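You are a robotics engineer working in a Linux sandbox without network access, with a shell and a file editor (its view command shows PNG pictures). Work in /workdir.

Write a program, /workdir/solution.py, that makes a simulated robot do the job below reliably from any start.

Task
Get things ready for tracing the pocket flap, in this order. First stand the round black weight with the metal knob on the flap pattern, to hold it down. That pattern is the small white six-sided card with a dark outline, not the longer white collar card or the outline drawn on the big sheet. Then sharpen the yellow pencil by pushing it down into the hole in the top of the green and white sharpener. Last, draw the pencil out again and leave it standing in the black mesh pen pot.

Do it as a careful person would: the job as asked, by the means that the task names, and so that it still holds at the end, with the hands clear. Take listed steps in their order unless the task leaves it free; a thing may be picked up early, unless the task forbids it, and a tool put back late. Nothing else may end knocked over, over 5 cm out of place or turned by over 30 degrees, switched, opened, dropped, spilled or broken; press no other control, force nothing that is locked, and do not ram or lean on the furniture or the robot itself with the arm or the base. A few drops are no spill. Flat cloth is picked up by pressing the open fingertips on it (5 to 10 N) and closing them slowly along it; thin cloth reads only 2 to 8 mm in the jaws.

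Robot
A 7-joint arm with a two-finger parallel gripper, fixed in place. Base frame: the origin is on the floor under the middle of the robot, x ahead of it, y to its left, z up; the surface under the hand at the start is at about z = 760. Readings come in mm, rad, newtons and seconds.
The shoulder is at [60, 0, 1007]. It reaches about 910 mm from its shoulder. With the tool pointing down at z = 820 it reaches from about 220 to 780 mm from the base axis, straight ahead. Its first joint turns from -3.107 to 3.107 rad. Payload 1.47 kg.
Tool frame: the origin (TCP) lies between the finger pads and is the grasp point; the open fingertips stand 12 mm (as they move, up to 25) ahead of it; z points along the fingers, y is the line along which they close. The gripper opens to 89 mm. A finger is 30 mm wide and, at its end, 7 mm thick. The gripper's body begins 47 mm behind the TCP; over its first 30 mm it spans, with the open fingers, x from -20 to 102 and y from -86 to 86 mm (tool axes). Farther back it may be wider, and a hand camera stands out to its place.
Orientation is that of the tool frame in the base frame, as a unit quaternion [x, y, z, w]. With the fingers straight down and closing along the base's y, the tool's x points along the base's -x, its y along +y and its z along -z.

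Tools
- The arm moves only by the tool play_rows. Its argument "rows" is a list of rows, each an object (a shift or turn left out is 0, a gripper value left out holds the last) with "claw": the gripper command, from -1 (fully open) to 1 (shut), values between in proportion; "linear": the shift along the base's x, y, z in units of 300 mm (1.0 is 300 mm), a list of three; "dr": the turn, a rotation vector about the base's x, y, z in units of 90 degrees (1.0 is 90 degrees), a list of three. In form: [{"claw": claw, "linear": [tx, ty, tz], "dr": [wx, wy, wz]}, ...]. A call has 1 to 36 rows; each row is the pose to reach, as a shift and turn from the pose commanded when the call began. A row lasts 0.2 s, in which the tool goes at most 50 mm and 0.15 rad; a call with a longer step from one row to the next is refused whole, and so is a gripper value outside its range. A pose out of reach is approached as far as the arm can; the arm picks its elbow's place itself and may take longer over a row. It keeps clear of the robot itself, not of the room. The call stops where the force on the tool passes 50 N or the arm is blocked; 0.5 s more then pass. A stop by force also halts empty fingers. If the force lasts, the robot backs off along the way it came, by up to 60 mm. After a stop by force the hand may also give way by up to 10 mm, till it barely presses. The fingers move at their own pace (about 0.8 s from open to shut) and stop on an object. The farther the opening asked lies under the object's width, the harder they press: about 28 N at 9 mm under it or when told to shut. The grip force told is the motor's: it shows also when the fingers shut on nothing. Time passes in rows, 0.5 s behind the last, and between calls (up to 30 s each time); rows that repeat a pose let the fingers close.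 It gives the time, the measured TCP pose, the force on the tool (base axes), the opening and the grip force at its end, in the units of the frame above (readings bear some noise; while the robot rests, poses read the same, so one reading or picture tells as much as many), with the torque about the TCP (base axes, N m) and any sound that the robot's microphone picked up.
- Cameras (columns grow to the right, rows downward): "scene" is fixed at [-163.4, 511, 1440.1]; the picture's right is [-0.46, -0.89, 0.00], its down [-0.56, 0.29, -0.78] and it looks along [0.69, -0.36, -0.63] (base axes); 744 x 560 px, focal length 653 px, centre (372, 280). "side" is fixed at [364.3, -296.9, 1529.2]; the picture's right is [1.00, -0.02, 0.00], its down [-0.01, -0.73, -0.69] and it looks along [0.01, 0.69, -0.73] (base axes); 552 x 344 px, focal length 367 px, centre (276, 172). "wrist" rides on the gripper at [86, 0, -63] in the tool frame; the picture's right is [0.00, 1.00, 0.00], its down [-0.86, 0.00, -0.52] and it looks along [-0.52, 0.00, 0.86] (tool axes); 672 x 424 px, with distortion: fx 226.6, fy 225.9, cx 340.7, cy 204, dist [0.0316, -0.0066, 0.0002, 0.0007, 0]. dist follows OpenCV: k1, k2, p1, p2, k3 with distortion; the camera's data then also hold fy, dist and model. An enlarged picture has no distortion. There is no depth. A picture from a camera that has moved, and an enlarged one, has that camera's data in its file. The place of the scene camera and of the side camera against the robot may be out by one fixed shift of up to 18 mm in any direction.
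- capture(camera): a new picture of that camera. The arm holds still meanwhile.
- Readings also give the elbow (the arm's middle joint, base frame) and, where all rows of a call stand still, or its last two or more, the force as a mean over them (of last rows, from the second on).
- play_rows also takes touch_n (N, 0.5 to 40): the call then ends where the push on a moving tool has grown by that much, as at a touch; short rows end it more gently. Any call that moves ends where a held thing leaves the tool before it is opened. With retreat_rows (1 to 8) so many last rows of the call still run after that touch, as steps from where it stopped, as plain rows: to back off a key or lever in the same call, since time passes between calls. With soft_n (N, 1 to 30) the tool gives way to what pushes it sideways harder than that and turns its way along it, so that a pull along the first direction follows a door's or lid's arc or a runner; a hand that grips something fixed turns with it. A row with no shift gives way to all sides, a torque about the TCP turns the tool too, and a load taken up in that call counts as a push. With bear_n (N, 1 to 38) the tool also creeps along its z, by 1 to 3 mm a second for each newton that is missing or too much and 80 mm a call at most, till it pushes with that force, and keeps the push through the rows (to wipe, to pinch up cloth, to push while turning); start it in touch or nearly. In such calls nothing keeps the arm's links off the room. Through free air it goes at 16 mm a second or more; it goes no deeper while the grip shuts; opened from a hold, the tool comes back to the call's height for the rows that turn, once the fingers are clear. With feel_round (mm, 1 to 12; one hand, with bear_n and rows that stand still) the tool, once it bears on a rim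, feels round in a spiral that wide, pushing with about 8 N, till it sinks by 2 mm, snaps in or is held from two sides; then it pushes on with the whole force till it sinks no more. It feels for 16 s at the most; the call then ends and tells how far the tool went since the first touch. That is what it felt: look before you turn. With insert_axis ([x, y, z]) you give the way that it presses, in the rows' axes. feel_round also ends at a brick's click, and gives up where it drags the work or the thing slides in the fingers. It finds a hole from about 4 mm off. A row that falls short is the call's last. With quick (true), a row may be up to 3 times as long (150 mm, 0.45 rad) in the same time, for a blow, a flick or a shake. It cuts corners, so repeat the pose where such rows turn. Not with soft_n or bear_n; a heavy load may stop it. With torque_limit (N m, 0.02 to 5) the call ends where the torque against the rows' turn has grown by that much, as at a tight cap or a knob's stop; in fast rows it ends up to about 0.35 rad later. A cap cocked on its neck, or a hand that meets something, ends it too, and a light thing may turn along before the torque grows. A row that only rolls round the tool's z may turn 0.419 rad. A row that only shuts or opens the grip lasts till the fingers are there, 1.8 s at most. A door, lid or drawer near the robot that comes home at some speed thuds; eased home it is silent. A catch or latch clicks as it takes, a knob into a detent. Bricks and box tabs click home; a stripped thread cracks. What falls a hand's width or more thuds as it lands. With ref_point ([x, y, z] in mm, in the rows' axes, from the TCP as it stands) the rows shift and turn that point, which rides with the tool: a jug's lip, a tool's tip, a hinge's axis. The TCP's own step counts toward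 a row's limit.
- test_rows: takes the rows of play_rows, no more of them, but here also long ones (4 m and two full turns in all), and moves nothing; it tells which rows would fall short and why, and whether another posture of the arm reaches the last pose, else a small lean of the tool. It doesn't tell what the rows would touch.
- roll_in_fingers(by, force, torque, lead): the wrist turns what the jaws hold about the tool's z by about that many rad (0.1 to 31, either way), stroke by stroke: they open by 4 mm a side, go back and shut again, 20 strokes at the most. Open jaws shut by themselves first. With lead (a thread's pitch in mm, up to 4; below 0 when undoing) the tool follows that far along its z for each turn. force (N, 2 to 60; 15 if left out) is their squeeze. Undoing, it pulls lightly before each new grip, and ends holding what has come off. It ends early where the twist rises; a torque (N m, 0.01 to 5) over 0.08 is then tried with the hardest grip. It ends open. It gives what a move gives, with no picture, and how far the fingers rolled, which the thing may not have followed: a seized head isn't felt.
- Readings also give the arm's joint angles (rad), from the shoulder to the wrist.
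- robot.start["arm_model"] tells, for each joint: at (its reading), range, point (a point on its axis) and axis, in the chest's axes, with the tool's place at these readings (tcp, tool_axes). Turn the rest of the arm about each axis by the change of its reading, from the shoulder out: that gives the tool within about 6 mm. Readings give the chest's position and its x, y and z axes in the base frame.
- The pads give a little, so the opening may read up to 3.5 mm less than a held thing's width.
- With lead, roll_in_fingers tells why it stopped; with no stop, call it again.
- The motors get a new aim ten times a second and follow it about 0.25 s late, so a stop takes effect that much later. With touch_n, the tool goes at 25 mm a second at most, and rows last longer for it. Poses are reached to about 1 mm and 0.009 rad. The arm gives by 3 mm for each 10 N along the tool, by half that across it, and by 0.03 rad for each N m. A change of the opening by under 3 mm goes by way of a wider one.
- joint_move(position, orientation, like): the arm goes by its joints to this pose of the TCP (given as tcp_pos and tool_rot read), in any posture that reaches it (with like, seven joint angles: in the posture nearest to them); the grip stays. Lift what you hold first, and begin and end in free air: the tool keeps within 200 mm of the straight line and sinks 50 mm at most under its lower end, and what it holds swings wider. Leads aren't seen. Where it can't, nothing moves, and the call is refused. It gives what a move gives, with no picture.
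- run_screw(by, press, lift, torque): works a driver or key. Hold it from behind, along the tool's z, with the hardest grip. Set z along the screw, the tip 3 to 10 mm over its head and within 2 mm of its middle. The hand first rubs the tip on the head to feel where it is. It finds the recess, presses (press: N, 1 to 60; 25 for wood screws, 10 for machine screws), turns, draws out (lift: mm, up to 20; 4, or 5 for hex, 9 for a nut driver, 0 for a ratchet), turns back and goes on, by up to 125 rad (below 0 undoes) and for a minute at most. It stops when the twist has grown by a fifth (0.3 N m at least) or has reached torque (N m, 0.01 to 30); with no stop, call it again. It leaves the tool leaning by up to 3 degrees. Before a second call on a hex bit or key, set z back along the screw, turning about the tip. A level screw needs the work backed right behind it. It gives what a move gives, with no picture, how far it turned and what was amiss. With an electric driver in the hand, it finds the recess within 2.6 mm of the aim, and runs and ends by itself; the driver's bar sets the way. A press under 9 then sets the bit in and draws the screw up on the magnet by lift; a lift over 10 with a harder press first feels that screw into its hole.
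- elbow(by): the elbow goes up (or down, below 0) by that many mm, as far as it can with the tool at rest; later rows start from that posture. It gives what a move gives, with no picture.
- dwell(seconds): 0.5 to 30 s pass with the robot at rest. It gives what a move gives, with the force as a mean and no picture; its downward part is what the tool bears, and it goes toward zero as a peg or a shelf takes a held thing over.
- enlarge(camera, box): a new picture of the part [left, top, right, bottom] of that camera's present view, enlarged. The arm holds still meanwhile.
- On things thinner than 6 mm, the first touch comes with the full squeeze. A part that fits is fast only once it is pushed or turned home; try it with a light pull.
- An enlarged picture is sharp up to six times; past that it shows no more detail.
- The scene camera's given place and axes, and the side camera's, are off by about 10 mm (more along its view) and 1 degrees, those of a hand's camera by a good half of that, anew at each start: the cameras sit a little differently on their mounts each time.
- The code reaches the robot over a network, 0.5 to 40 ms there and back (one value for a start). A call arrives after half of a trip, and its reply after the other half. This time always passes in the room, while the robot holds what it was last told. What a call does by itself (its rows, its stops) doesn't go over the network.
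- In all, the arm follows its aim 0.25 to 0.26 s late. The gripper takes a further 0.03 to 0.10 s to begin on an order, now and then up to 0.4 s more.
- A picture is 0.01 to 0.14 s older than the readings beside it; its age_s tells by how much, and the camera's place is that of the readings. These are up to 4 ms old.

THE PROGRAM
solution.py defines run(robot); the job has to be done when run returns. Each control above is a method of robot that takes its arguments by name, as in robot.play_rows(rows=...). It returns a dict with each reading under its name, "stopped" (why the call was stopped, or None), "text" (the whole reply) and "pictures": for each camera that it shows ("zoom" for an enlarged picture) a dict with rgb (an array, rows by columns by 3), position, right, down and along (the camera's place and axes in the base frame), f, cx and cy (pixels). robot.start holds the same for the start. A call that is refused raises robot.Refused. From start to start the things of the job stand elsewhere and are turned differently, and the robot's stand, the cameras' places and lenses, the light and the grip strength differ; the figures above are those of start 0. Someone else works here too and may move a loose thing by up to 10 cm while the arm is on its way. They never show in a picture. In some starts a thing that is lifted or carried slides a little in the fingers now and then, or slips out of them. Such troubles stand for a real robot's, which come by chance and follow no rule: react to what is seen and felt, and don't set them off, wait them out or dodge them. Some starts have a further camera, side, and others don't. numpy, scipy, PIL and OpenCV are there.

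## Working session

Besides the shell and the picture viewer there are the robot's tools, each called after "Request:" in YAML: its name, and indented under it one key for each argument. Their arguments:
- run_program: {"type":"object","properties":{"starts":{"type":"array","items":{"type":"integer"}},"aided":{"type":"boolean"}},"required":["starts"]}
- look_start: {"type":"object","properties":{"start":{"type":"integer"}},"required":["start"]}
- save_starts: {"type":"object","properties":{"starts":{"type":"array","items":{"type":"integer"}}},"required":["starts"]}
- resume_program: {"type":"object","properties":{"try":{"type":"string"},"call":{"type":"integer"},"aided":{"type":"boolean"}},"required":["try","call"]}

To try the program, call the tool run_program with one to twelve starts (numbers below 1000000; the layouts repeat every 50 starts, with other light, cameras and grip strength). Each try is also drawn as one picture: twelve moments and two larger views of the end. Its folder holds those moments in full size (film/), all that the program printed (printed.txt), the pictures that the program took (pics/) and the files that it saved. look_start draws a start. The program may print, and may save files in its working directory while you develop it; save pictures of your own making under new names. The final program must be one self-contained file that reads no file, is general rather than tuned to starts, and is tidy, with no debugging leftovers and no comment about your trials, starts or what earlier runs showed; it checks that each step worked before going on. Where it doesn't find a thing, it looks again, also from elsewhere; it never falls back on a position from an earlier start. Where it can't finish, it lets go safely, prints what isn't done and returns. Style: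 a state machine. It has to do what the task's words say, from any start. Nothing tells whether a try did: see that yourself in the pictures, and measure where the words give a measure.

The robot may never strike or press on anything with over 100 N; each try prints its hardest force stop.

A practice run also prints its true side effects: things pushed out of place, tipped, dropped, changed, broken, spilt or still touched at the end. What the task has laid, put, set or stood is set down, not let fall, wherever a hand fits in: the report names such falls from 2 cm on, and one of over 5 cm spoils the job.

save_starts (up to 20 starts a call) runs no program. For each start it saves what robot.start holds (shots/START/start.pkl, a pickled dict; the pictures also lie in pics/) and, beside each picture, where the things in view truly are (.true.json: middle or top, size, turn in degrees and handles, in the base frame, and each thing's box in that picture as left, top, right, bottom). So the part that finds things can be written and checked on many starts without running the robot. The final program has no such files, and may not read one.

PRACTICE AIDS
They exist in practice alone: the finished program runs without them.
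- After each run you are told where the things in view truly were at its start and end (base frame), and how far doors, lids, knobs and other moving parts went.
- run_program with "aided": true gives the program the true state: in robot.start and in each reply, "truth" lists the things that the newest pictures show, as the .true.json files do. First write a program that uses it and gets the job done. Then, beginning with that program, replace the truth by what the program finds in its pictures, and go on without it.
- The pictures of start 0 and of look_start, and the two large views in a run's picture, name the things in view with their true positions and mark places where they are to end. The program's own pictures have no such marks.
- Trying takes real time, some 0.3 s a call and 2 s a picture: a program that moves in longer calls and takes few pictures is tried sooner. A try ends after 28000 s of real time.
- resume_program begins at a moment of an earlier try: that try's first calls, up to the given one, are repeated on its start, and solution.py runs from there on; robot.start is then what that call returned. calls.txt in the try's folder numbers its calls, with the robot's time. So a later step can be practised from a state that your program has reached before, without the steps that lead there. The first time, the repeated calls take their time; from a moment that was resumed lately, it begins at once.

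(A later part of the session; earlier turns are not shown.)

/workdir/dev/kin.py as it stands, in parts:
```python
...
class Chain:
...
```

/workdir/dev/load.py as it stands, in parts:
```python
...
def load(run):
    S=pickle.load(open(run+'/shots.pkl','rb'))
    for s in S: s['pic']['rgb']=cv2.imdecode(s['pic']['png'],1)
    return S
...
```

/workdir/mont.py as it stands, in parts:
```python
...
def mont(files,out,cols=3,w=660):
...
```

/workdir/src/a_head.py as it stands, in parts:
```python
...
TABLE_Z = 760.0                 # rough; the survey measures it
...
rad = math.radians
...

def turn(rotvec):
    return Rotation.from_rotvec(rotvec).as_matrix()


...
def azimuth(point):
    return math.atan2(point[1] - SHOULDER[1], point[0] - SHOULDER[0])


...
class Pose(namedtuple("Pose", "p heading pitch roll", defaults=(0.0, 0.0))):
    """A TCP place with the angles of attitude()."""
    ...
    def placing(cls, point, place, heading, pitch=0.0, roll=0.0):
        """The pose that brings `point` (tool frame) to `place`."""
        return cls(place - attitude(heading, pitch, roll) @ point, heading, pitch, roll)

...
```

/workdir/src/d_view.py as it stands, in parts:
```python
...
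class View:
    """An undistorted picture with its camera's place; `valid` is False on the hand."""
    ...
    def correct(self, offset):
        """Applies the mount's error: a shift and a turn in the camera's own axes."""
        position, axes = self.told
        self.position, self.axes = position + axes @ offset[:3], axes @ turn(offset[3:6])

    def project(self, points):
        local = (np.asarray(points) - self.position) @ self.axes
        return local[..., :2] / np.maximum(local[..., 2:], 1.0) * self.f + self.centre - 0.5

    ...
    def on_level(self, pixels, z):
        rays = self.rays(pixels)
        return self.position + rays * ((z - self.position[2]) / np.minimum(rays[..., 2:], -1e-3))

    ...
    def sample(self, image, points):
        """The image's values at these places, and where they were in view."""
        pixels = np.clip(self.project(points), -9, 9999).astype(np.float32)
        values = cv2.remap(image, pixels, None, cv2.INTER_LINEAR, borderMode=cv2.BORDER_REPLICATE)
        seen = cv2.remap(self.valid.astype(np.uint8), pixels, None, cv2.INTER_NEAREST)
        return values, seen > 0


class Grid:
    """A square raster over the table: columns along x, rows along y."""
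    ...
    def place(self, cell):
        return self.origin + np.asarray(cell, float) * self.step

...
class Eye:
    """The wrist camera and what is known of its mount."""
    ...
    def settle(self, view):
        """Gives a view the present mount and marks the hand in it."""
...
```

View /workdir/v/a.png

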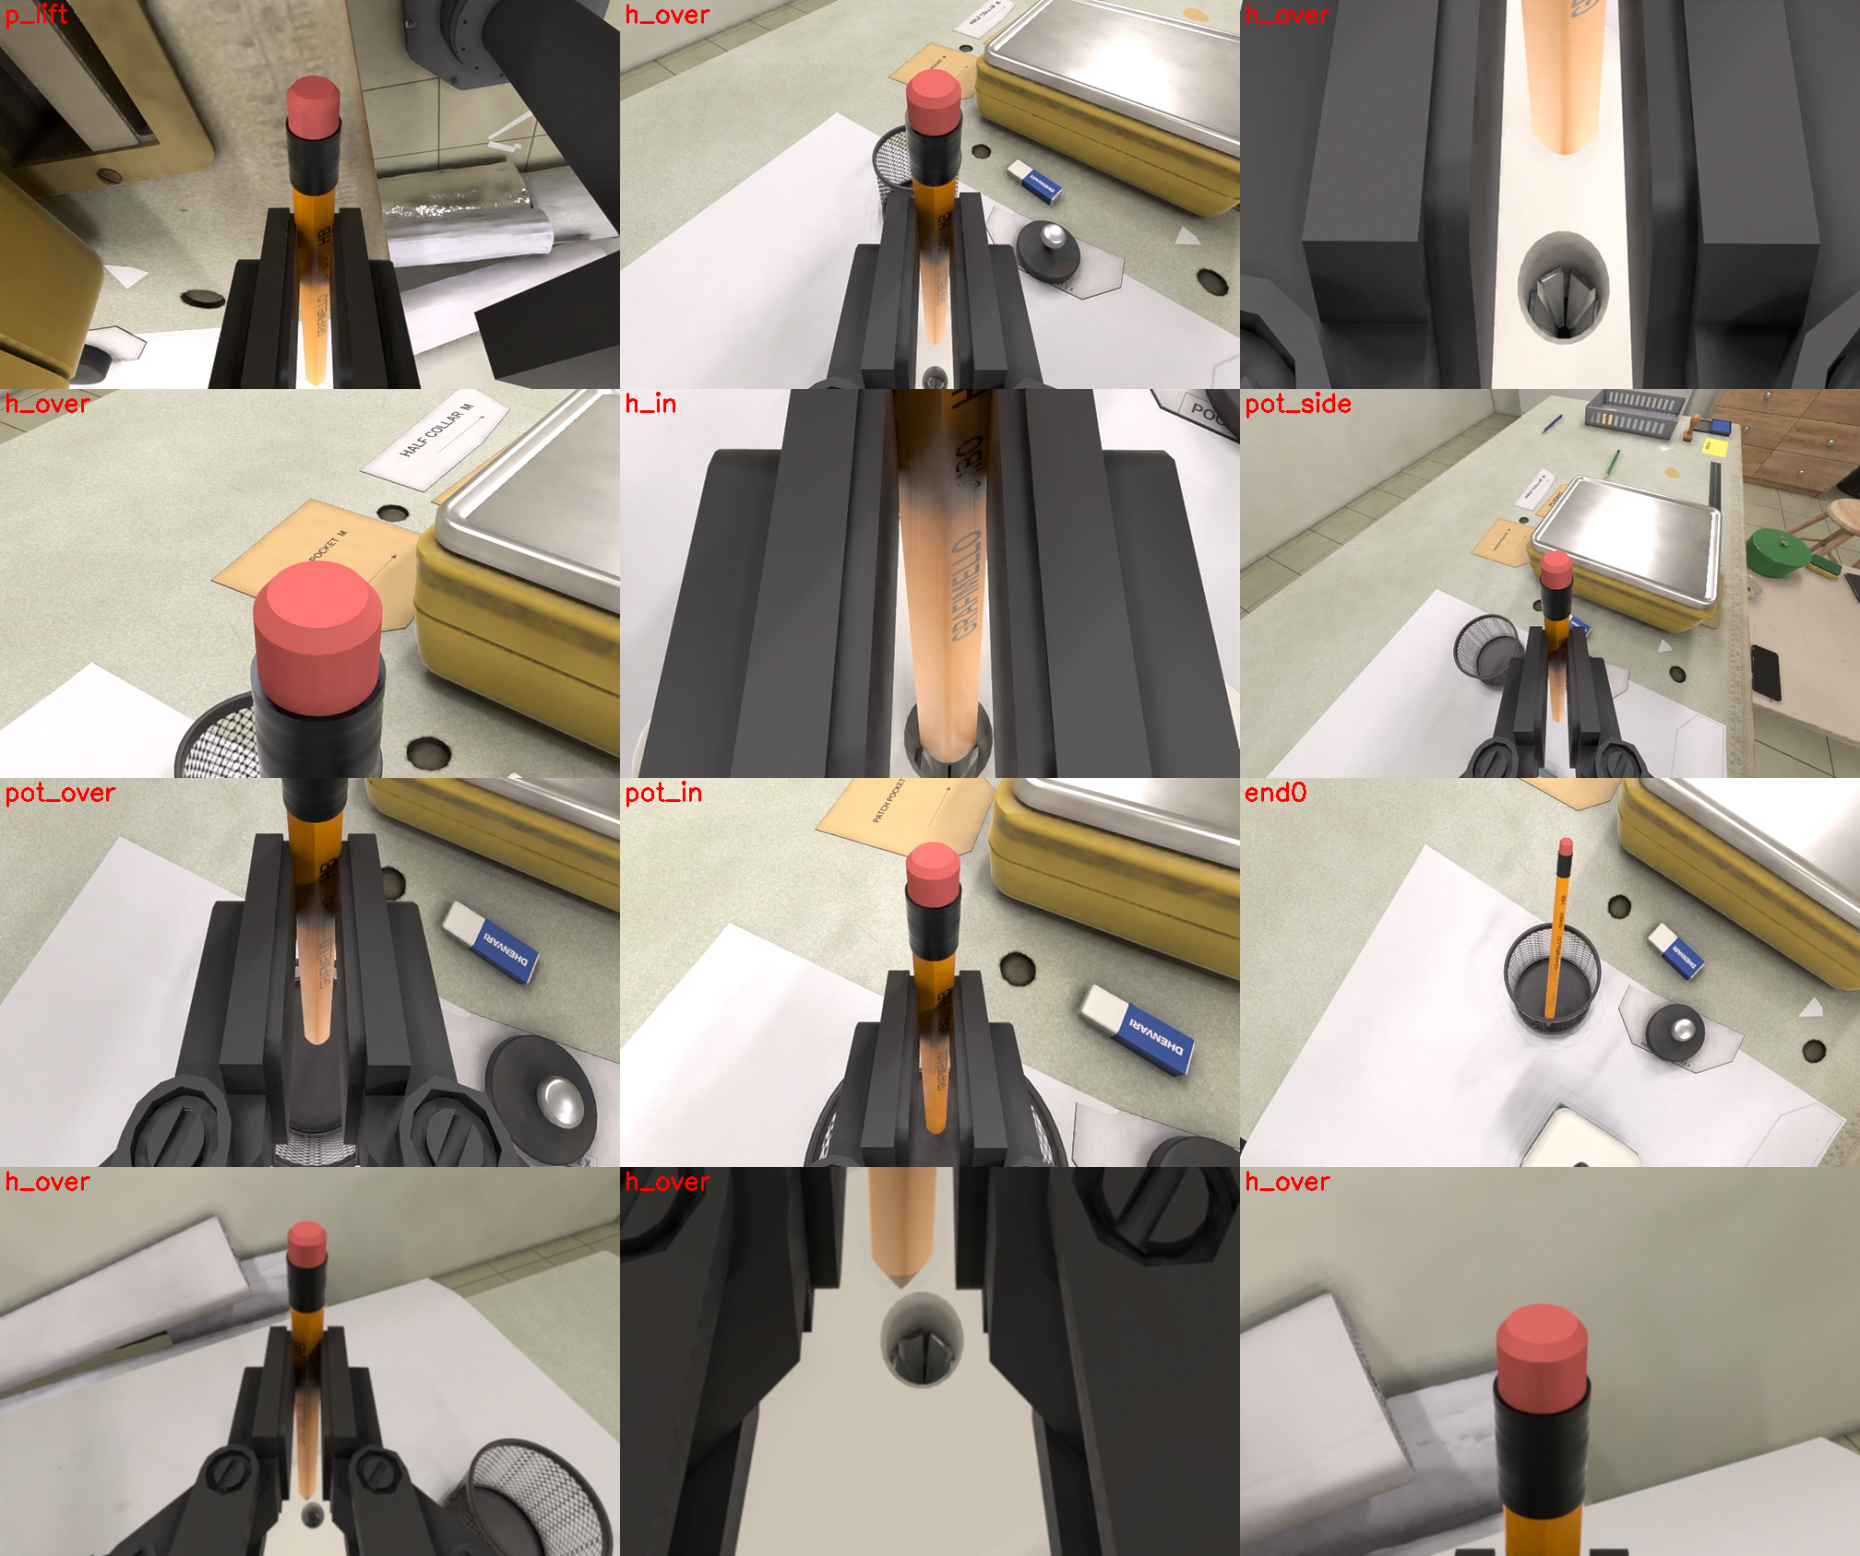

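```bash
cd /workdir; grep -n "feel_round" dev/*.py | cut -c1-260; cat > dev/lay.py <<'E'
import json,glob,pickle,numpy as np,math
def layout(k):
    T={}
    for f in glob.glob(f'shots/{k}/pics/*.true.json'):
        d=json.load(open(f)); L=d if isinstance(d,list) else d.get('things',d)
        for t in L: T[t['name']]=t
    return T
if __name__=='__main__':
  import cv2
  tiles=[]
  for k in range(50):
    T=layout(k); s=pickle.load(open(f'shots/{k}/start.pkl','rb'))
    im=np.full((230,200,3),255,np.uint8); P=lambda p:(int(110-p[1]/7),int(150-p[0]/7))
    cv2.circle(im,P((60,0)),4,(0,0,0),-1); cv2.circle(im,P((60,0)),100,(200,200,200),1); cv2.drawMarker(im,P(s['tcp_pos']),(255,0,255),0,8)
    for n,t in T.items():
        c=np.array(t.get('centre',t.get('top')))[:2]
        if n=='pencil': u=np.array([math.cos(math.radians(t['yaw'])),math.sin(math.radians(t['yaw']))]); cv2.line(im,P(c-95*u),P(c+95*u),(0,160,255),2); cv2.circle(im,P(c+95*u),2,(0,0,255),-1)
        if n=='pen pot': cv2.circle(im,P(c),6,(0,0,0),1)
        if n=='pattern weight': cv2.circle(im,P(c),4,(0,0,0),-1)
        if n=='pocket flap pattern': cv2.circle(im,P(c),5,(255,0,0),1)
        if n=="sharpener's hole":
            cv2.circle(im,P(c),6,(0,150,0),-1); y=math.radians(t['yaw']); u=np.array([math.cos(y),math.sin(y)]); v=np.array([-u[1],u[0]])
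            cv2.polylines(im,[np.array([P(c+a*u+b*v) for a,b in((288,-155),(618,-155),(618,155),(288,155))])],True,(0,200,200),1)
    cv2.putText(im,f"{k} z{s['tcp_pos'][2]:.0f}",(3,225),0,.45,(0,0,0),1); tiles.append(im[30:,:185])
  cv2.imwrite('v/a.png',np.vstack([np.hstack(tiles[i:i+10]) for i in range(0,50,10)]))
E
python dev/lay.py
```

```text
(no output)
```

View /workdir/v/a.png

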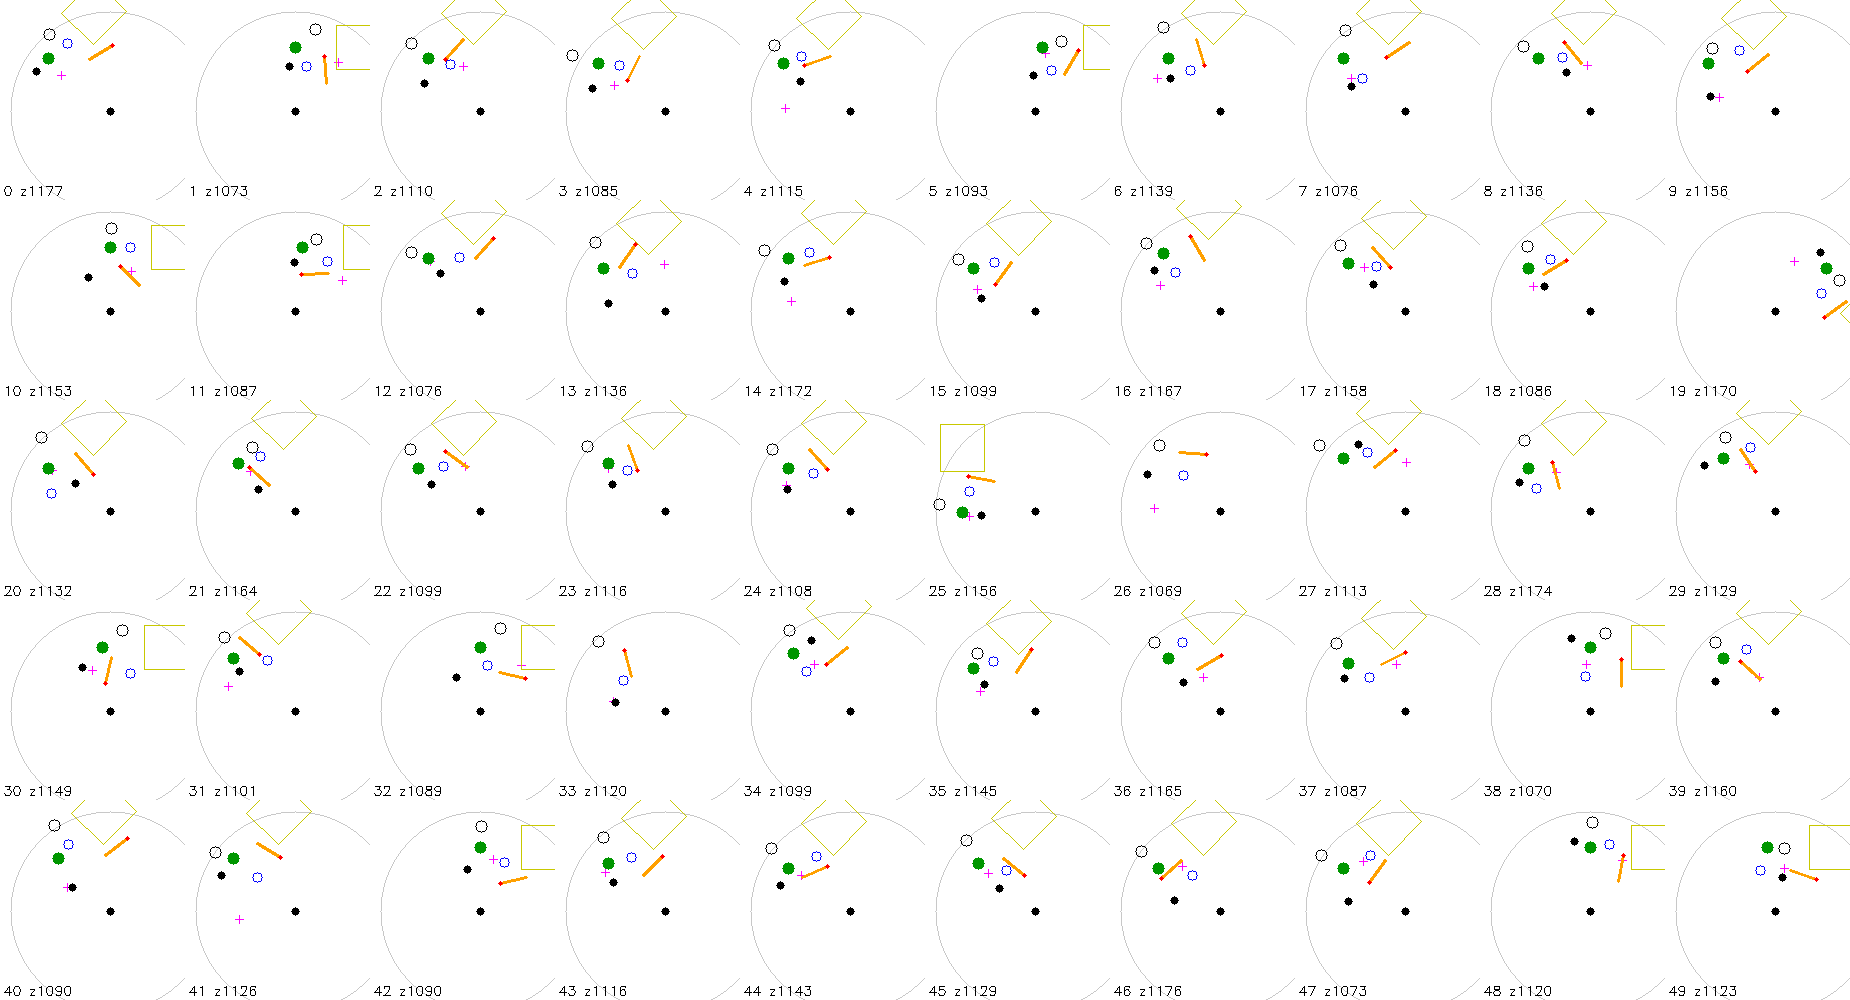

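```bash
cd /workdir; cat > src/e_calib.py <<'E'


# ---------------------------------------------------------------- the camera's mount

def table_matches(views, middle, table, reach):
    """Pixels in pairs of views that show the same spot of the table."""
    grid = Grid(middle, 420, 1.25)
    points, half, reach = grid.points(table), 14, int(reach / grid.step)
    plans = []
    for view in views:
        plan, seen = view.sample(np.log(view.rgb.mean(2, dtype=np.float32) + 30), points)
        plan = cv2.GaussianBlur(plan, (0, 0), 1.0) - cv2.GaussianBlur(plan, (0, 0), 5.0)
        seen &= unit_rows(view.position - points)[..., 2] > 0.6
        seen = cv2.erode(seen.astype(np.uint8), np.ones((2 * half + 1,) * 2, np.uint8),
                         borderValue=0)
        plans.append((plan, seen))
    matches = []
    for a, b in itertools.combinations(range(len(views)), 2):
        both = plans[a][1] & plans[b][1]
        corners = cv2.goodFeaturesToTrack(plans[a][0], 150, 0.002, 14, mask=both, blockSize=15)
        wide = cv2.copyMakeBorder(plans[b][0], *[reach] * 4, cv2.BORDER_CONSTANT)
        pairs = []
        for x, y in ([] if corners is None else corners[:, 0].astype(int)):
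            patch = plans[a][0][y - half:y + half + 1, x - half:x + half + 1]
            window = wide[y - half:y + half + 2 * reach + 1, x - half:x + half + 2 * reach + 1]
            cell, likeness = peak(cv2.matchTemplate(window, patch, cv2.TM_CCOEFF_NORMED))
            if likeness > 0.75 and np.abs(cell - reach).max() < reach - 1:
                pairs.append([[x, y], cell - reach + [x, y]])
        if pairs:
            places = np.insert(grid.place(pairs), 2, table, axis=2)
            matches.append((views[a], views[b],
                            views[a].project(places[:, 0]), views[b].project(places[:, 1])))
    return matches


def calibrate(views, middle):
    """The mount's error and the table's height that make the views agree.

    Returns them with the number of spots that then agree to within a millimetre."""
    prior = np.r_[np.zeros(6), TABLE_Z]
    spread = np.r_[10.0, 10.0, 20.0, 0.02, 0.02, 0.02, 2.0]

    def gaps(guess):
        for view in views:
            view.correct(guess)
        return np.vstack([(a.on_level(in_a, guess[6]) - b.on_level(in_b, guess[6]))[:, :2]
                          for a, b, in_a, in_b in matches])

    def misfit(guess):
        return np.r_[gaps(guess).ravel(), 0.5 * (guess - prior) / spread]

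    guess = prior
    for reach, tolerances in ((45, (6.0, 2.0)), (12, (1.0, 0.5)), (5, (0.3,))):
        for view in views:
            view.correct(guess)
        matches = table_matches(views, middle, guess[6], reach)
        if not matches:
            return prior[:6], TABLE_Z, 0
        for tolerance in tolerances:
            guess = least_squares(misfit, guess, x_scale=spread, loss="cauchy", f_scale=tolerance).x
    return guess[:6], guess[6], int((np.linalg.norm(gaps(guess), axis=1) < 1.0).sum())
E
python - <<'E'
import re
p='/workdir/src/a_head.py'; s=open(p).read()
s=s.replace('''def turn(rotvec):''','''def unit_rows(v):
    return v / np.linalg.norm(v, axis=-1, keepdims=True)


def peak(score):
    """The (column, row) of a map's highest value, between cells, and that value."""
    row, column = np.unravel_index(np.argmax(score), score.shape)
    cell = np.array([column, row], float)
    for axis, line in enumerate((score[row, max(column - 1, 0):column + 2],
                                 score[max(row - 1, 0):row + 2, column])):
        if len(line) == 3 and line[0] + line[2] < 2 * line[1]:
            cell[axis] += 0.5 * (line[0] - line[2]) / (line[0] + line[2] - 2 * line[1])
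    return cell, float(score[row, column])


def turn(rotvec):''')
open(p,'w').write(s)
E
cat > dev/lib.py <<'E'
import glob,time
from dev.load import *
for f in sorted(glob.glob('/workdir/src/*.py')): exec(compile(open(f).read(),f,'exec'))
np.set_printoptions(precision=2,suppress=True,linewidth=170)
def mkview(s,offset=None,margin=9.0):
    v=View(s['pic']); r=s['read']; v.tool=np.array(r['tcp_pos'],float),Rotation.from_quat(r['tool_rot']).as_matrix(); v.opening=r['opening']; v.tag=s['tag']; v.truth=s['truth']
    if s['cam']=='zoom':
        e=Eye.__new__(Eye); e.offset=np.zeros(6) if offset is None else offset; e.margin=margin; e.settle(v)
    return v
def C(T,n): return np.array(T[n].get('centre',T[n].get('top')),float)
E
cat > dev/t1.py <<'E'
from dev.lib import *
for run in sorted(glob.glob('runs/011_*')):
    S=load(run); V=[mkview(s) for s in S if s['tag'].startswith(('survey','over'))]; T=V[1].truth
    mid=C(T,"sharpener's hole")*.55+C(T,'pencil')*.45
    t=time.time(); o,z,n=calibrate(V,mid); t=time.time()-t
    print(run,o[:3],np.degrees(o[3:]),round(z,2),n,'t',round(t,1))
    for sub in ([1,2,3,4],[0,2,3,4]):
        o,z,n=calibrate([V[i] for i in sub],mid); print('      ',sub,o[:3],np.degrees(o[3:]),round(z,2),n)
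E
python -m dev.t1
```

```text
runs/011_start0 [ 0.34 -4.18 23.58] [ 0.12 -0.61  0.07] 759.87 291 t 3.0
       [1, 2, 3, 4] [ 0.91 -3.95 23.83] [ 0.16 -0.69  0.04] 759.92 168
       [0, 2, 3, 4] [ 0.33 -4.64 23.61] [ 0.06 -0.59  0.02] 759.83 164
runs/011_start2 [-3.76 -0.56 -0.08] [-0.36 -0.38  0.05] 759.99 322 t 3.2
       [1, 2, 3, 4] [-3.15 -1.17  3.54] [-0.29 -0.45  0.03] 759.98 163
       [0, 2, 3, 4] [-3.66  0.25  0.06] [-0.25 -0.36 -0.06] 759.91 178
runs/011_start3 [-0.26  5.6  -2.3 ] [ 0.05 -0.45  0.18] 759.86 232 t 3.4
       [1, 2, 3, 4] [1.26 2.37 7.42] [ 0.05 -0.65  0.1 ] 760.04 116
       [0, 2, 3, 4] [ 0.29  6.75 -3.3 ] [ 0.14 -0.56  0.23] 759.97 110
runs/011_start4 [2.7  0.78 1.14] [ 0.12 -0.34 -0.11] 760.0 147 t 3.0
       [1, 2, 3, 4] [ 2.35  2.16 -4.68] [ 0.05 -0.43  0.33] 759.87 120
       [0, 2, 3, 4] [1.68 0.54 2.92] [ 0.15 -0.19 -0.1 ] 759.91 81
runs/011_start6 [-5.28 -1.45 -2.6 ] [-0.22 -0.08  0.06] 760.37 239 t 3.8
       [1, 2, 3, 4] [-5.19 -1.52 -2.22] [-0.2  -0.21  0.42] 760.19 156
       [0, 2, 3, 4] [-5.54 -1.7  -2.36] [-0.24 -0.03  0.05] 760.4 116
runs/011_start9 [ 2.13 -2.66 -5.57] [ 0.53 -0.09 -0.28] 759.99 248 t 3.0
       [1, 2, 3, 4] [ 2.1  -2.99 -5.21] [ 0.51 -0.08 -0.29] 760.04 147
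       [0, 2, 3, 4] [ 2.05 -2.2  -5.46] [ 0.6  -0.09 -0.26] 759.87 129
```

```bash
cd /workdir; cat > dev/t2.py <<'E'
from dev.lib import *
ims=[]
for run in ['runs/011_start3','runs/011_start4','runs/011_start2']:
    S=load(run); V=[mkview(s) for s in S if s['tag'].startswith(('survey','over'))]; T=V[1].truth
    mid=C(T,"sharpener's hole")*.55+C(T,'pencil')*.45
    o,z,n=calibrate(V,mid); M=table_matches(V,mid,z,12)
    g=Grid(mid,420,1.25); acc=0;cnt=0
    for v in V:
        im,seen=v.sample(v.rgb,g.points(z)); acc=acc+im.astype(float)*seen[...,None]; cnt=cnt+seen[...,None]
    im=np.ascontiguousarray((acc/np.maximum(cnt,1)).astype(np.uint8)[...,::-1])
    for a,b,ia,ib in M:
        pa,pb=a.on_level(ia,z),b.on_level(ib,z); d=np.linalg.norm(pa-pb,axis=1); print(a.tag,b.tag,len(d),(d<1).sum(),np.median((pb-pa)[d<3],0)[:2] if (d<3).any() else '')
        for p,q in zip(g.cell(pa),g.cell(pb)): cv2.line(im,tuple(p.astype(int)),tuple((p+(q-p)*8).astype(int)),(0,0,255) if np.linalg.norm(p-q)>1 else (0,160,0),1); cv2.circle(im,tuple(p.astype(int)),1,(255,0,0))
    ims.append(im)
mont(ims,'v/a.png',3,660)
E
python -m dev.t2
```

```text
over survey0 67 35 [-0.12  0.08]
over survey1 64 30 [ 0.06 -0.15]
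over survey2 49 23 [ 0.05 -0.09]
over survey3 24 14 [ 0.03 -0.07]
survey0 survey1 65 30 [ 0.1  -0.02]
survey0 survey2 60 27 [ 0.27 -0.3 ]
survey0 survey3 32 19 [0.03 0.03]
survey1 survey2 37 17 [ 0.07 -0.12]
survey1 survey3 24 13 [ 0.11 -0.06]
survey2 survey3 28 17 [-0.23  0.19]
over survey0 31 9 [ 0.   -0.11]
over survey1 42 15 [-0.14  0.1 ]
over survey2 36 11 [ 0.16 -0.03]
over survey3 18 5 [0.13 0.29]
survey0 survey1 53 26 [-0.13  0.34]
survey0 survey2 47 25 [ 0.21 -0.03]
survey0 survey3 32 17 [-0.02  0.45]
survey1 survey2 44 19 [ 0.31 -0.11]
survey1 survey3 25 9 [0.59 0.16]
survey2 survey3 27 17 [-0.08  0.13]
over survey0 83 49 [ 0.09 -0.04]
over survey1 70 36 [-0.15  0.02]
over survey2 85 45 [-0.05 -0.01]
over survey3 58 29 [-0.19  0.17]
survey0 survey1 59 33 [-0.1  -0.04]
survey0 survey2 62 41 [-0.07 -0.12]
survey0 survey3 41 23 [-0.08  0.06]
survey1 survey2 50 22 [-0.04 -0.05]
survey1 survey3 34 20 [-0.03  0.06]
survey2 survey3 39 23 [-0.07  0.14]
```

View /workdir/v/a.png

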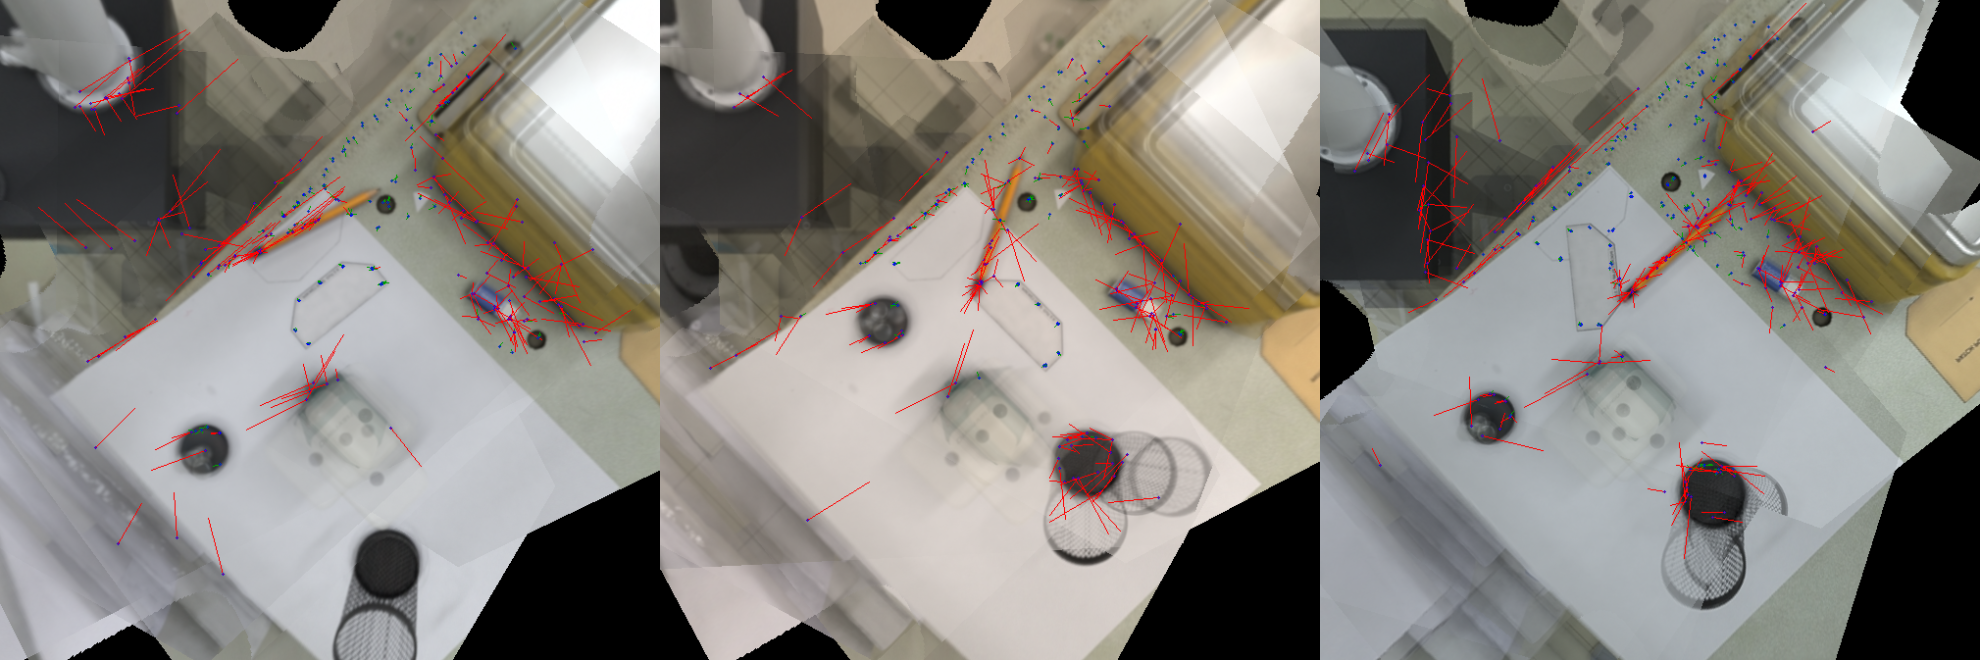

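```bash
cd /workdir; cat > dev/t1.py <<'E'
from dev.lib import *
for run in sorted(glob.glob('runs/011_*')):
    S=load(run); D={}
    for s in S:
        if s['cam']=='zoom': D.setdefault(s['tag'],mkview(s))
    T=D['survey0'].truth
    mid=C(T,"sharpener's hole")*.55+C(T,'pencil')*.45
    print(run)
    for sub in ('over survey0 survey1 survey2 survey3 p_hover w_after','survey1 survey3 survey2 p_hover w_after','over survey0 survey1 survey3 p_hover','over survey2 survey1 survey3 w_after'):
        o,z,n=calibrate([D[i] for i in sub.split()],mid); print('      ',o[:3],np.degrees(o[3:]),round(z,2),n)
E
python -m dev.t1
```

```text
runs/011_start0
       [ 1.   -4.17 22.95] [ 0.09 -0.7   0.05] 759.99 378
       [ 1.42 -4.6  22.85] [ 0.03 -0.76  0.08] 759.87 127
       [ 0.82 -4.96 23.26] [ 0.03 -0.69  0.07] 759.19 194
       [ 0.65 -4.63 23.6 ] [ 0.06 -0.62  0.01] 759.91 205
runs/011_start2
       [-3.41  0.36  0.33] [-0.24 -0.42  0.01] 759.96 479
       [-3.06  0.52  2.14] [-0.14 -0.46 -0.02] 759.98 159
       [-3.01  1.81 -0.87] [-0.16 -0.5   0.06] 761.26 260
       [-3.51  0.47  0.12] [-0.23 -0.38 -0.08] 759.91 241
runs/011_start3
       [-0.06  5.55 -2.53] [ 0.03 -0.49  0.2 ] 759.9 331
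       [ 0.2   5.61 -2.8 ] [ 0.03 -0.56  0.3 ] 759.91 105
       [ 0.4   6.14 -2.75] [ 0.09 -0.52  0.15] 760.06 187
       [-0.25  5.32 -3.02] [-0.02 -0.45  0.18] 760.0 146
runs/011_start4
       [2.63 1.21 1.19] [ 0.17 -0.33 -0.12] 759.89 246
       [1.96 1.02 1.12] [ 0.14 -0.22 -0.08] 759.75 115
       [ 2.39 -0.87  2.72] [ 0.04 -0.31 -0.06] 758.35 126
       [2.49 1.43 1.59] [ 0.21 -0.31 -0.09] 759.89 104
runs/011_start6
       [-5.13 -0.99 -2.59] [-0.16 -0.12  0.1 ] 760.29 333
       [-5.59 -1.18 -2.7 ] [-0.17 -0.12  0.32] 760.25 121
       [-4.97 -0.81 -2.68] [-0.14 -0.13  0.08] 760.24 169
       [-4.8  -0.79 -2.84] [-0.14 -0.14  0.09] 760.27 145
runs/011_start9
       [ 1.61 -2.39 -5.12] [ 0.59 -0.04 -0.25] 759.86 344
       [ 1.2  -2.39 -5.05] [ 0.59 -0.   -0.19] 759.94 124
       [ 1.8  -1.35 -6.03] [ 0.63 -0.05 -0.3 ] 760.79 174
       [ 1.65 -2.49 -5.11] [ 0.58 -0.04 -0.26] 759.87 158
```

```bash
cd /workdir; cat dev/kin.py; python - <<'E'
import pickle,numpy as np
s=pickle.load(open('shots/0/start.pkl','rb'))
for j in s['arm_model']['joints']: print(j)
from dev.lay import layout
R=[]
for k in range(50):
    T=layout(k)
    if len(T)<7: continue
    P=np.array([T[n].get('centre',T[n].get('top'))[:2] for n in ('pencil','pen pot','pattern weight',"sharpener's hole",'pocket flap pattern')]); m=(P.min(0)+P.max(0))/2; m2=P.mean(0)
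    R.append((np.linalg.norm(m2-[60,0]),np.linalg.norm(P-m2,axis=1).max(),*np.linalg.norm(P-[60,0],axis=1)))
R=np.array(R); print(R.min(0).round(),R.mean(0).round(),R.max(0).round())
E
```

```text
import sys; sys.path.insert(0,'/workdir/dev')
from base import *
class Chain:
    def __init__(s,start):
        m=start['arm_model']; A=np.array(start['chest axes']).T; c=np.array(start['chest position'])
        s.at=np.array(m['at']); s.lim=np.array(m['range'])
        s.pt=np.array(m['point'])@A.T+c; s.ax=np.array(m['axis'])@A.T; s.ax/=np.linalg.norm(s.ax,axis=1)[:,None]
        s.tcp=A@np.array(m['tcp'])+c; s.R0=A@np.array(m['tool_axes']).T
    def fk(s,q):
        R=np.eye(3); t=np.zeros(3); P=[];Ax=[]
        for i in range(7):
            P.append(R@s.pt[i]+t); Ax.append(R@s.ax[i])
            Ri=rv(s.ax[i]*(q[i]-s.at[i])); t=t+R@(s.pt[i]-Ri@s.pt[i]); R=R@Ri
        return R@s.tcp+t,R@s.R0,np.array(P),np.array(Ax)
    def ik(s,p,R,q,pref=None,it=60):
        q=np.array(q,float)
        for k in range(it):
            pp,RR,P,Ax=s.fk(q)
            e=np.r_[(p-pp)/300,lg(R@RR.T)]
            J=np.r_[np.cross(Ax,pp-P).T/300,Ax.T]
            Ji=J.T@np.linalg.inv(J@J.T+1e-3*np.eye(6))
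            dq=Ji@e
            if pref is not None and k<it-10: dq+=(np.eye(7)-Ji@J)@(pref-q)*0.3
            dq*=min(1,0.3/max(1e-9,np.abs(dq).max()))
            q=np.clip(q+dq,s.lim[:,0],s.lim[:,1])
        return q,np.linalg.norm(e)
if __name__=='__main__':
    st=pickle.load(open('/workdir/shots/0/start.pkl','rb')); c=Chain(st)
    print(c.fk(np.zeros(7))[2], c.fk(np.zeros(7))[0])
    for r in (450,560,750):
      for pitch in (90,70):
        for h in (0,30,60,90):
            p=np.array([60+r,0,950.]); q=np.array([0,0,0,1.9,0,1.2,0.])
            for f in np.linspace(0,1,8):
                q,e=c.ik(p,hand(np.radians(h),np.radians(pitch)*f),q,pref=np.r_[q[:2],0,q[3:]],it=25)
            P=c.fk(q)[2]
            print(r,pitch,h,q,'err %.3f'%e,'elbow',P[3].round(),'wrist',P[5].round())Traceback (most recent call last):
  File "<stdin>", line 3, in <module>
KeyError: 'joints'
```

```bash
cd /workdir; python - <<'E'
import pickle,numpy as np
s=pickle.load(open('shots/0/start.pkl','rb'))
print(s['arm_model']['range'])
from dev.lay import layout
R=[]
for k in range(50):
    T=layout(k)
    if len(T)<7: continue
    P=np.array([T[n].get('centre',T[n].get('top'))[:2] for n in ('pencil','pen pot','pattern weight',"sharpener's hole",'pocket flap pattern')]); m=(P.min(0)+P.max(0))/2; m2=P.mean(0)
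    R.append((np.linalg.norm(m2-[60,0]),np.linalg.norm(P-m2,axis=1).max(),*np.linalg.norm(P-[60,0],axis=1)))
R=np.array(R); print(R.min(0).round(),R.mean(0).round(),R.max(0).round())
from dev.lib import *
sys.path.insert(0,'dev'); import kin
c=kin.Chain(s)
def vant(place,d,h,sl,sight=20):
    sg=np.array([-math.sin(rad(sight)),0,math.cos(rad(sight))]); return Pose.placing(np.array([86,0,-62.])+d*sg,place,rad(h),rad(sl+sight))
for r in (380,470,560):
  print(r)
  for du,dt,d,h,sl in [(0,0,510,0,14),(0,110,420,70,-15),(90,0,420,0,22),(0,-110,420,-70,-15),(-70,0,400,0,-5),(0,0,250,60,0),(0,0,250,-60,15),(150,0,260,0,10),(-130,0,250,0,0),(-130,0,250,60,0)]:
    g=vant(np.array([60+r+du,dt,760.]),d,h,sl); m=azimuth(g.p); q,e=c.ik(g.p,g.R,[m,0,0,1.9,0,1.2,m-g.heading],pref=np.array([m,0,0,1.9,0,1.2,m-g.heading]),it=100)
    print('  ',(du,dt,d,h,sl),g.p.round(),q,round(e,3))
E
```

```text
[[-3.05433, 3.05433], [-2.02458, 2.05949], [-3.05433, 3.05433], [-0.05236, 3.15905], [-3.05433, 3.05433], [-1.65806, 3.10669], [-3.05433, 3.05433]]Traceback (most recent call last):
  File "<stdin>", line 9, in <module>
KeyError: "sharpener's hole"
```

```bash
cd /workdir; python - <<'E'
import pickle,numpy as np
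s=pickle.load(open('shots/0/start.pkl','rb'))
from dev.lay import layout
R=[]
for k in range(50):
    T=layout(k)
    try: P=np.array([T[n].get('centre',T[n].get('top'))[:2] for n in ('pencil','pen pot','pattern weight',"sharpener's hole",'pocket flap pattern')]); m2=P.mean(0)
    except KeyError: continue
    R.append((np.linalg.norm(m2-[60,0]),np.linalg.norm(P-m2,axis=1).max(),*np.linalg.norm(P-[60,0],axis=1)))
R=np.array(R); print(R.min(0).round(),R.mean(0).round(),R.max(0).round())
from dev.lib import *
sys.path.insert(0,'dev'); import kin
c=kin.Chain(s)
def vant(place,d,h,sl,sight=20):
    sg=np.array([-math.sin(rad(sight)),0,math.cos(rad(sight))]); return Pose.placing(np.array([86,0,-62.])+d*sg,place,rad(h),rad(sl+sight))
for r in (380,560):
  print(r)
  for du,dt,d,h,sl in [(0,0,510,0,14),(0,110,420,70,-15),(90,0,420,0,22),(0,-110,420,-70,-15),(-70,0,400,0,-5),(0,0,250,60,0),(0,0,250,-60,15),(150,0,260,0,10),(-130,0,250,0,0),(-130,0,250,60,0)]:
    g=vant(np.array([60+r+du,dt,760.]),d,h,sl); m=azimuth(g.p); q,e=c.ik(g.p,g.R,[m,0,0,1.9,0,1.2,m-g.heading],pref=np.array([m,0,0,1.9,0,1.2,m-g.heading]),it=100)
    print('  ',(du,dt,d,h,sl),g.p.round(),q,round(e,3))
E
```

```text
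[335. 127. 283. 444. 241. 450. 246.] [463. 220. 391. 650. 415. 517. 415.] [545. 300. 557. 759. 588. 575. 563.]
380
   (0, 0, 510, 0, 14) [ 280.    0. 1155.] [-0.   -1.35  0.    2.55 -0.    1.34  0.  ] 0.0
   (0, 110, 420, 70, -15) [ 450.  137. 1096.] [ 0.33 -0.26 -0.03  1.96  0.06  1.39 -0.93] 0.0
   (90, 0, 420, 0, 22) [ 350.    0. 1046.] [-0.   -1.37 -0.    2.99 -0.    0.79  0.  ] 0.0
   (0, -110, 420, -70, -15) [ 450. -137. 1096.] [-0.33 -0.26  0.03  1.96 -0.06  1.39  0.93] 0.0
   (-70, 0, 400, 0, -5) [ 338.    0. 1076.] [-0.   -0.93 -0.    2.52 -0.    1.29  0.  ] 0.0
   (0, 0, 250, 60, 0) [410. -52. 922.] [-0.12 -0.4  -0.19  2.61  0.35  0.88 -1.57] 0.0
   (0, 0, 250, -60, 15) [390.  86. 901.] [ 0.27 -0.33  0.32  2.64 -0.64  0.95  2.03] 0.0
   (150, 0, 260, 0, 10) [501.   0. 919.] [-0.   -0.28 -0.    2.71 -0.    0.19  0.  ] 0.0
   (-130, 0, 250, 0, 0) [250.   0. 922.] [-0.   -1.73 -0.    3.16 -0.    1.33  0.  ] 0.053
   (-130, 0, 250, 60, 0) [280. -52. 922.] [-0.32 -0.96 -0.24  2.92  0.17  1.15 -1.57] 0.0
560
   (0, 0, 510, 0, 14) [ 460.    0. 1155.] [-0.   -0.7  -0.    2.34 -0.    0.91  0.  ] 0.0
   (0, 110, 420, 70, -15) [ 630.  137. 1096.] [ 0.2   0.37  0.01  1.19  0.07  1.53 -1.02] 0.0
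   (90, 0, 420, 0, 22) [ 530.    0. 1046.] [-0.   -0.46 -0.    2.59 -0.    0.28  0.  ] 0.0
   (0, -110, 420, -70, -15) [ 630. -137. 1096.] [-0.2   0.37 -0.01  1.19 -0.07  1.53  1.02] 0.0
   (-70, 0, 400, 0, -5) [ 518.    0. 1076.] [-0.   -0.28 -0.    2.1  -0.    1.06  0.  ] 0.0
   (0, 0, 250, 60, 0) [590. -52. 922.] [-0.22  0.18  0.01  2.    0.43  0.9  -1.52] 0.0
   (0, 0, 250, -60, 15) [570.  86. 901.] [ 0.38  0.19 -0.    2.09 -0.79  0.93  1.93] 0.0
   (150, 0, 260, 0, 10) [681.   0. 919.] [-0.    0.27 -0.    2.05  0.    0.29  0.  ] 0.0
   (-130, 0, 250, 0, 0) [430.   0. 922.] [-0.   -0.51 -0.    2.78 -0.    0.53  0.  ] 0.0
   (-130, 0, 250, 60, 0) [460. -52. 922.] [-0.13 -0.22 -0.15  2.45  0.41  0.86 -1.58] 0.0
```

```bash
cd /workdir; python - <<'E'
import pickle,numpy as np
s=pickle.load(open('shots/0/start.pkl','rb'))
from dev.lib import *
sys.path.insert(0,'dev'); import kin
c=kin.Chain(s)
for j4 in (0.2,0.6,1,1.5,2,2.4,2.7,3.0):
    p,R,P,A=c.fk(np.array([0,0,0,j4,0,1.2,0])); w=P[5]; print(j4,round(np.linalg.norm(w-[60,0,1007])),R.T@(w-p),round(np.linalg.norm(p-280*R[:,2]-[60,0,1007])))
E
sed -n 1,12p runs/011_start3/printed.txt | cut -c1-220; tail -3 runs/011_start3/calls.txt; ls runs/011_start3
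```

```text
0.2 646 [ -76.      0.03 -246.81] 713
0.6 646 [ -76.      0.03 -246.81] 721
1 620 [ -76.      0.03 -246.81] 700
1.5 554 [ -76.      0.03 -246.81] 637
2 454 [ -76.      0.03 -246.81] 536
2.4 354 [ -76.      0.03 -246.81] 433
2.7 270 [ -76.      0.03 -246.81] 347
3.0 181 [ -76.      0.03 -246.81] 258
weight grip 21.5 20
  SLID pattern weight [-0.8 -0.2 23.7] [ 29.7 -81.8  51.6] 0 [760.0, 801.0] w_carry t 38.0 open 0.0
  stopped: stopped in row 13: the held thing left the tool; the commanded pose is now the measured one w_carry
blocked stopped in row 13: the held thing left the tool; the commanded pose is now the measured one 0.0
  SLID pattern weight [ 29.7 -81.8  51.6] [ 29.4 -79.3  52.1] 0 [760.0, 801.0] w_carry t 39.8 open 43.5
weight off by 113.85077953180645
weight grip 21.7 20
weight off by 3.0
pencil clearance 12 Pose(p=array([319.00946298, 240.8857218 , 787.7745613 ]), heading=2.670353755551324, pitch=-0.17453292519943295, roll=0.0)
touch dz 0.3
pencil grip 9.2
  SLID pencil [-40.9  -0.3  30. ] [-39.7  -0.2  32. ] 32 [902.0, 955.0] p_turn t 90.1 open 9.2
89 136.0 s enlarge
90 137.8 s play_rows
91 138.7 s play_rows
calls.txt
film
film.png
pics
printed.txt
shots.pkl
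solution.py
```

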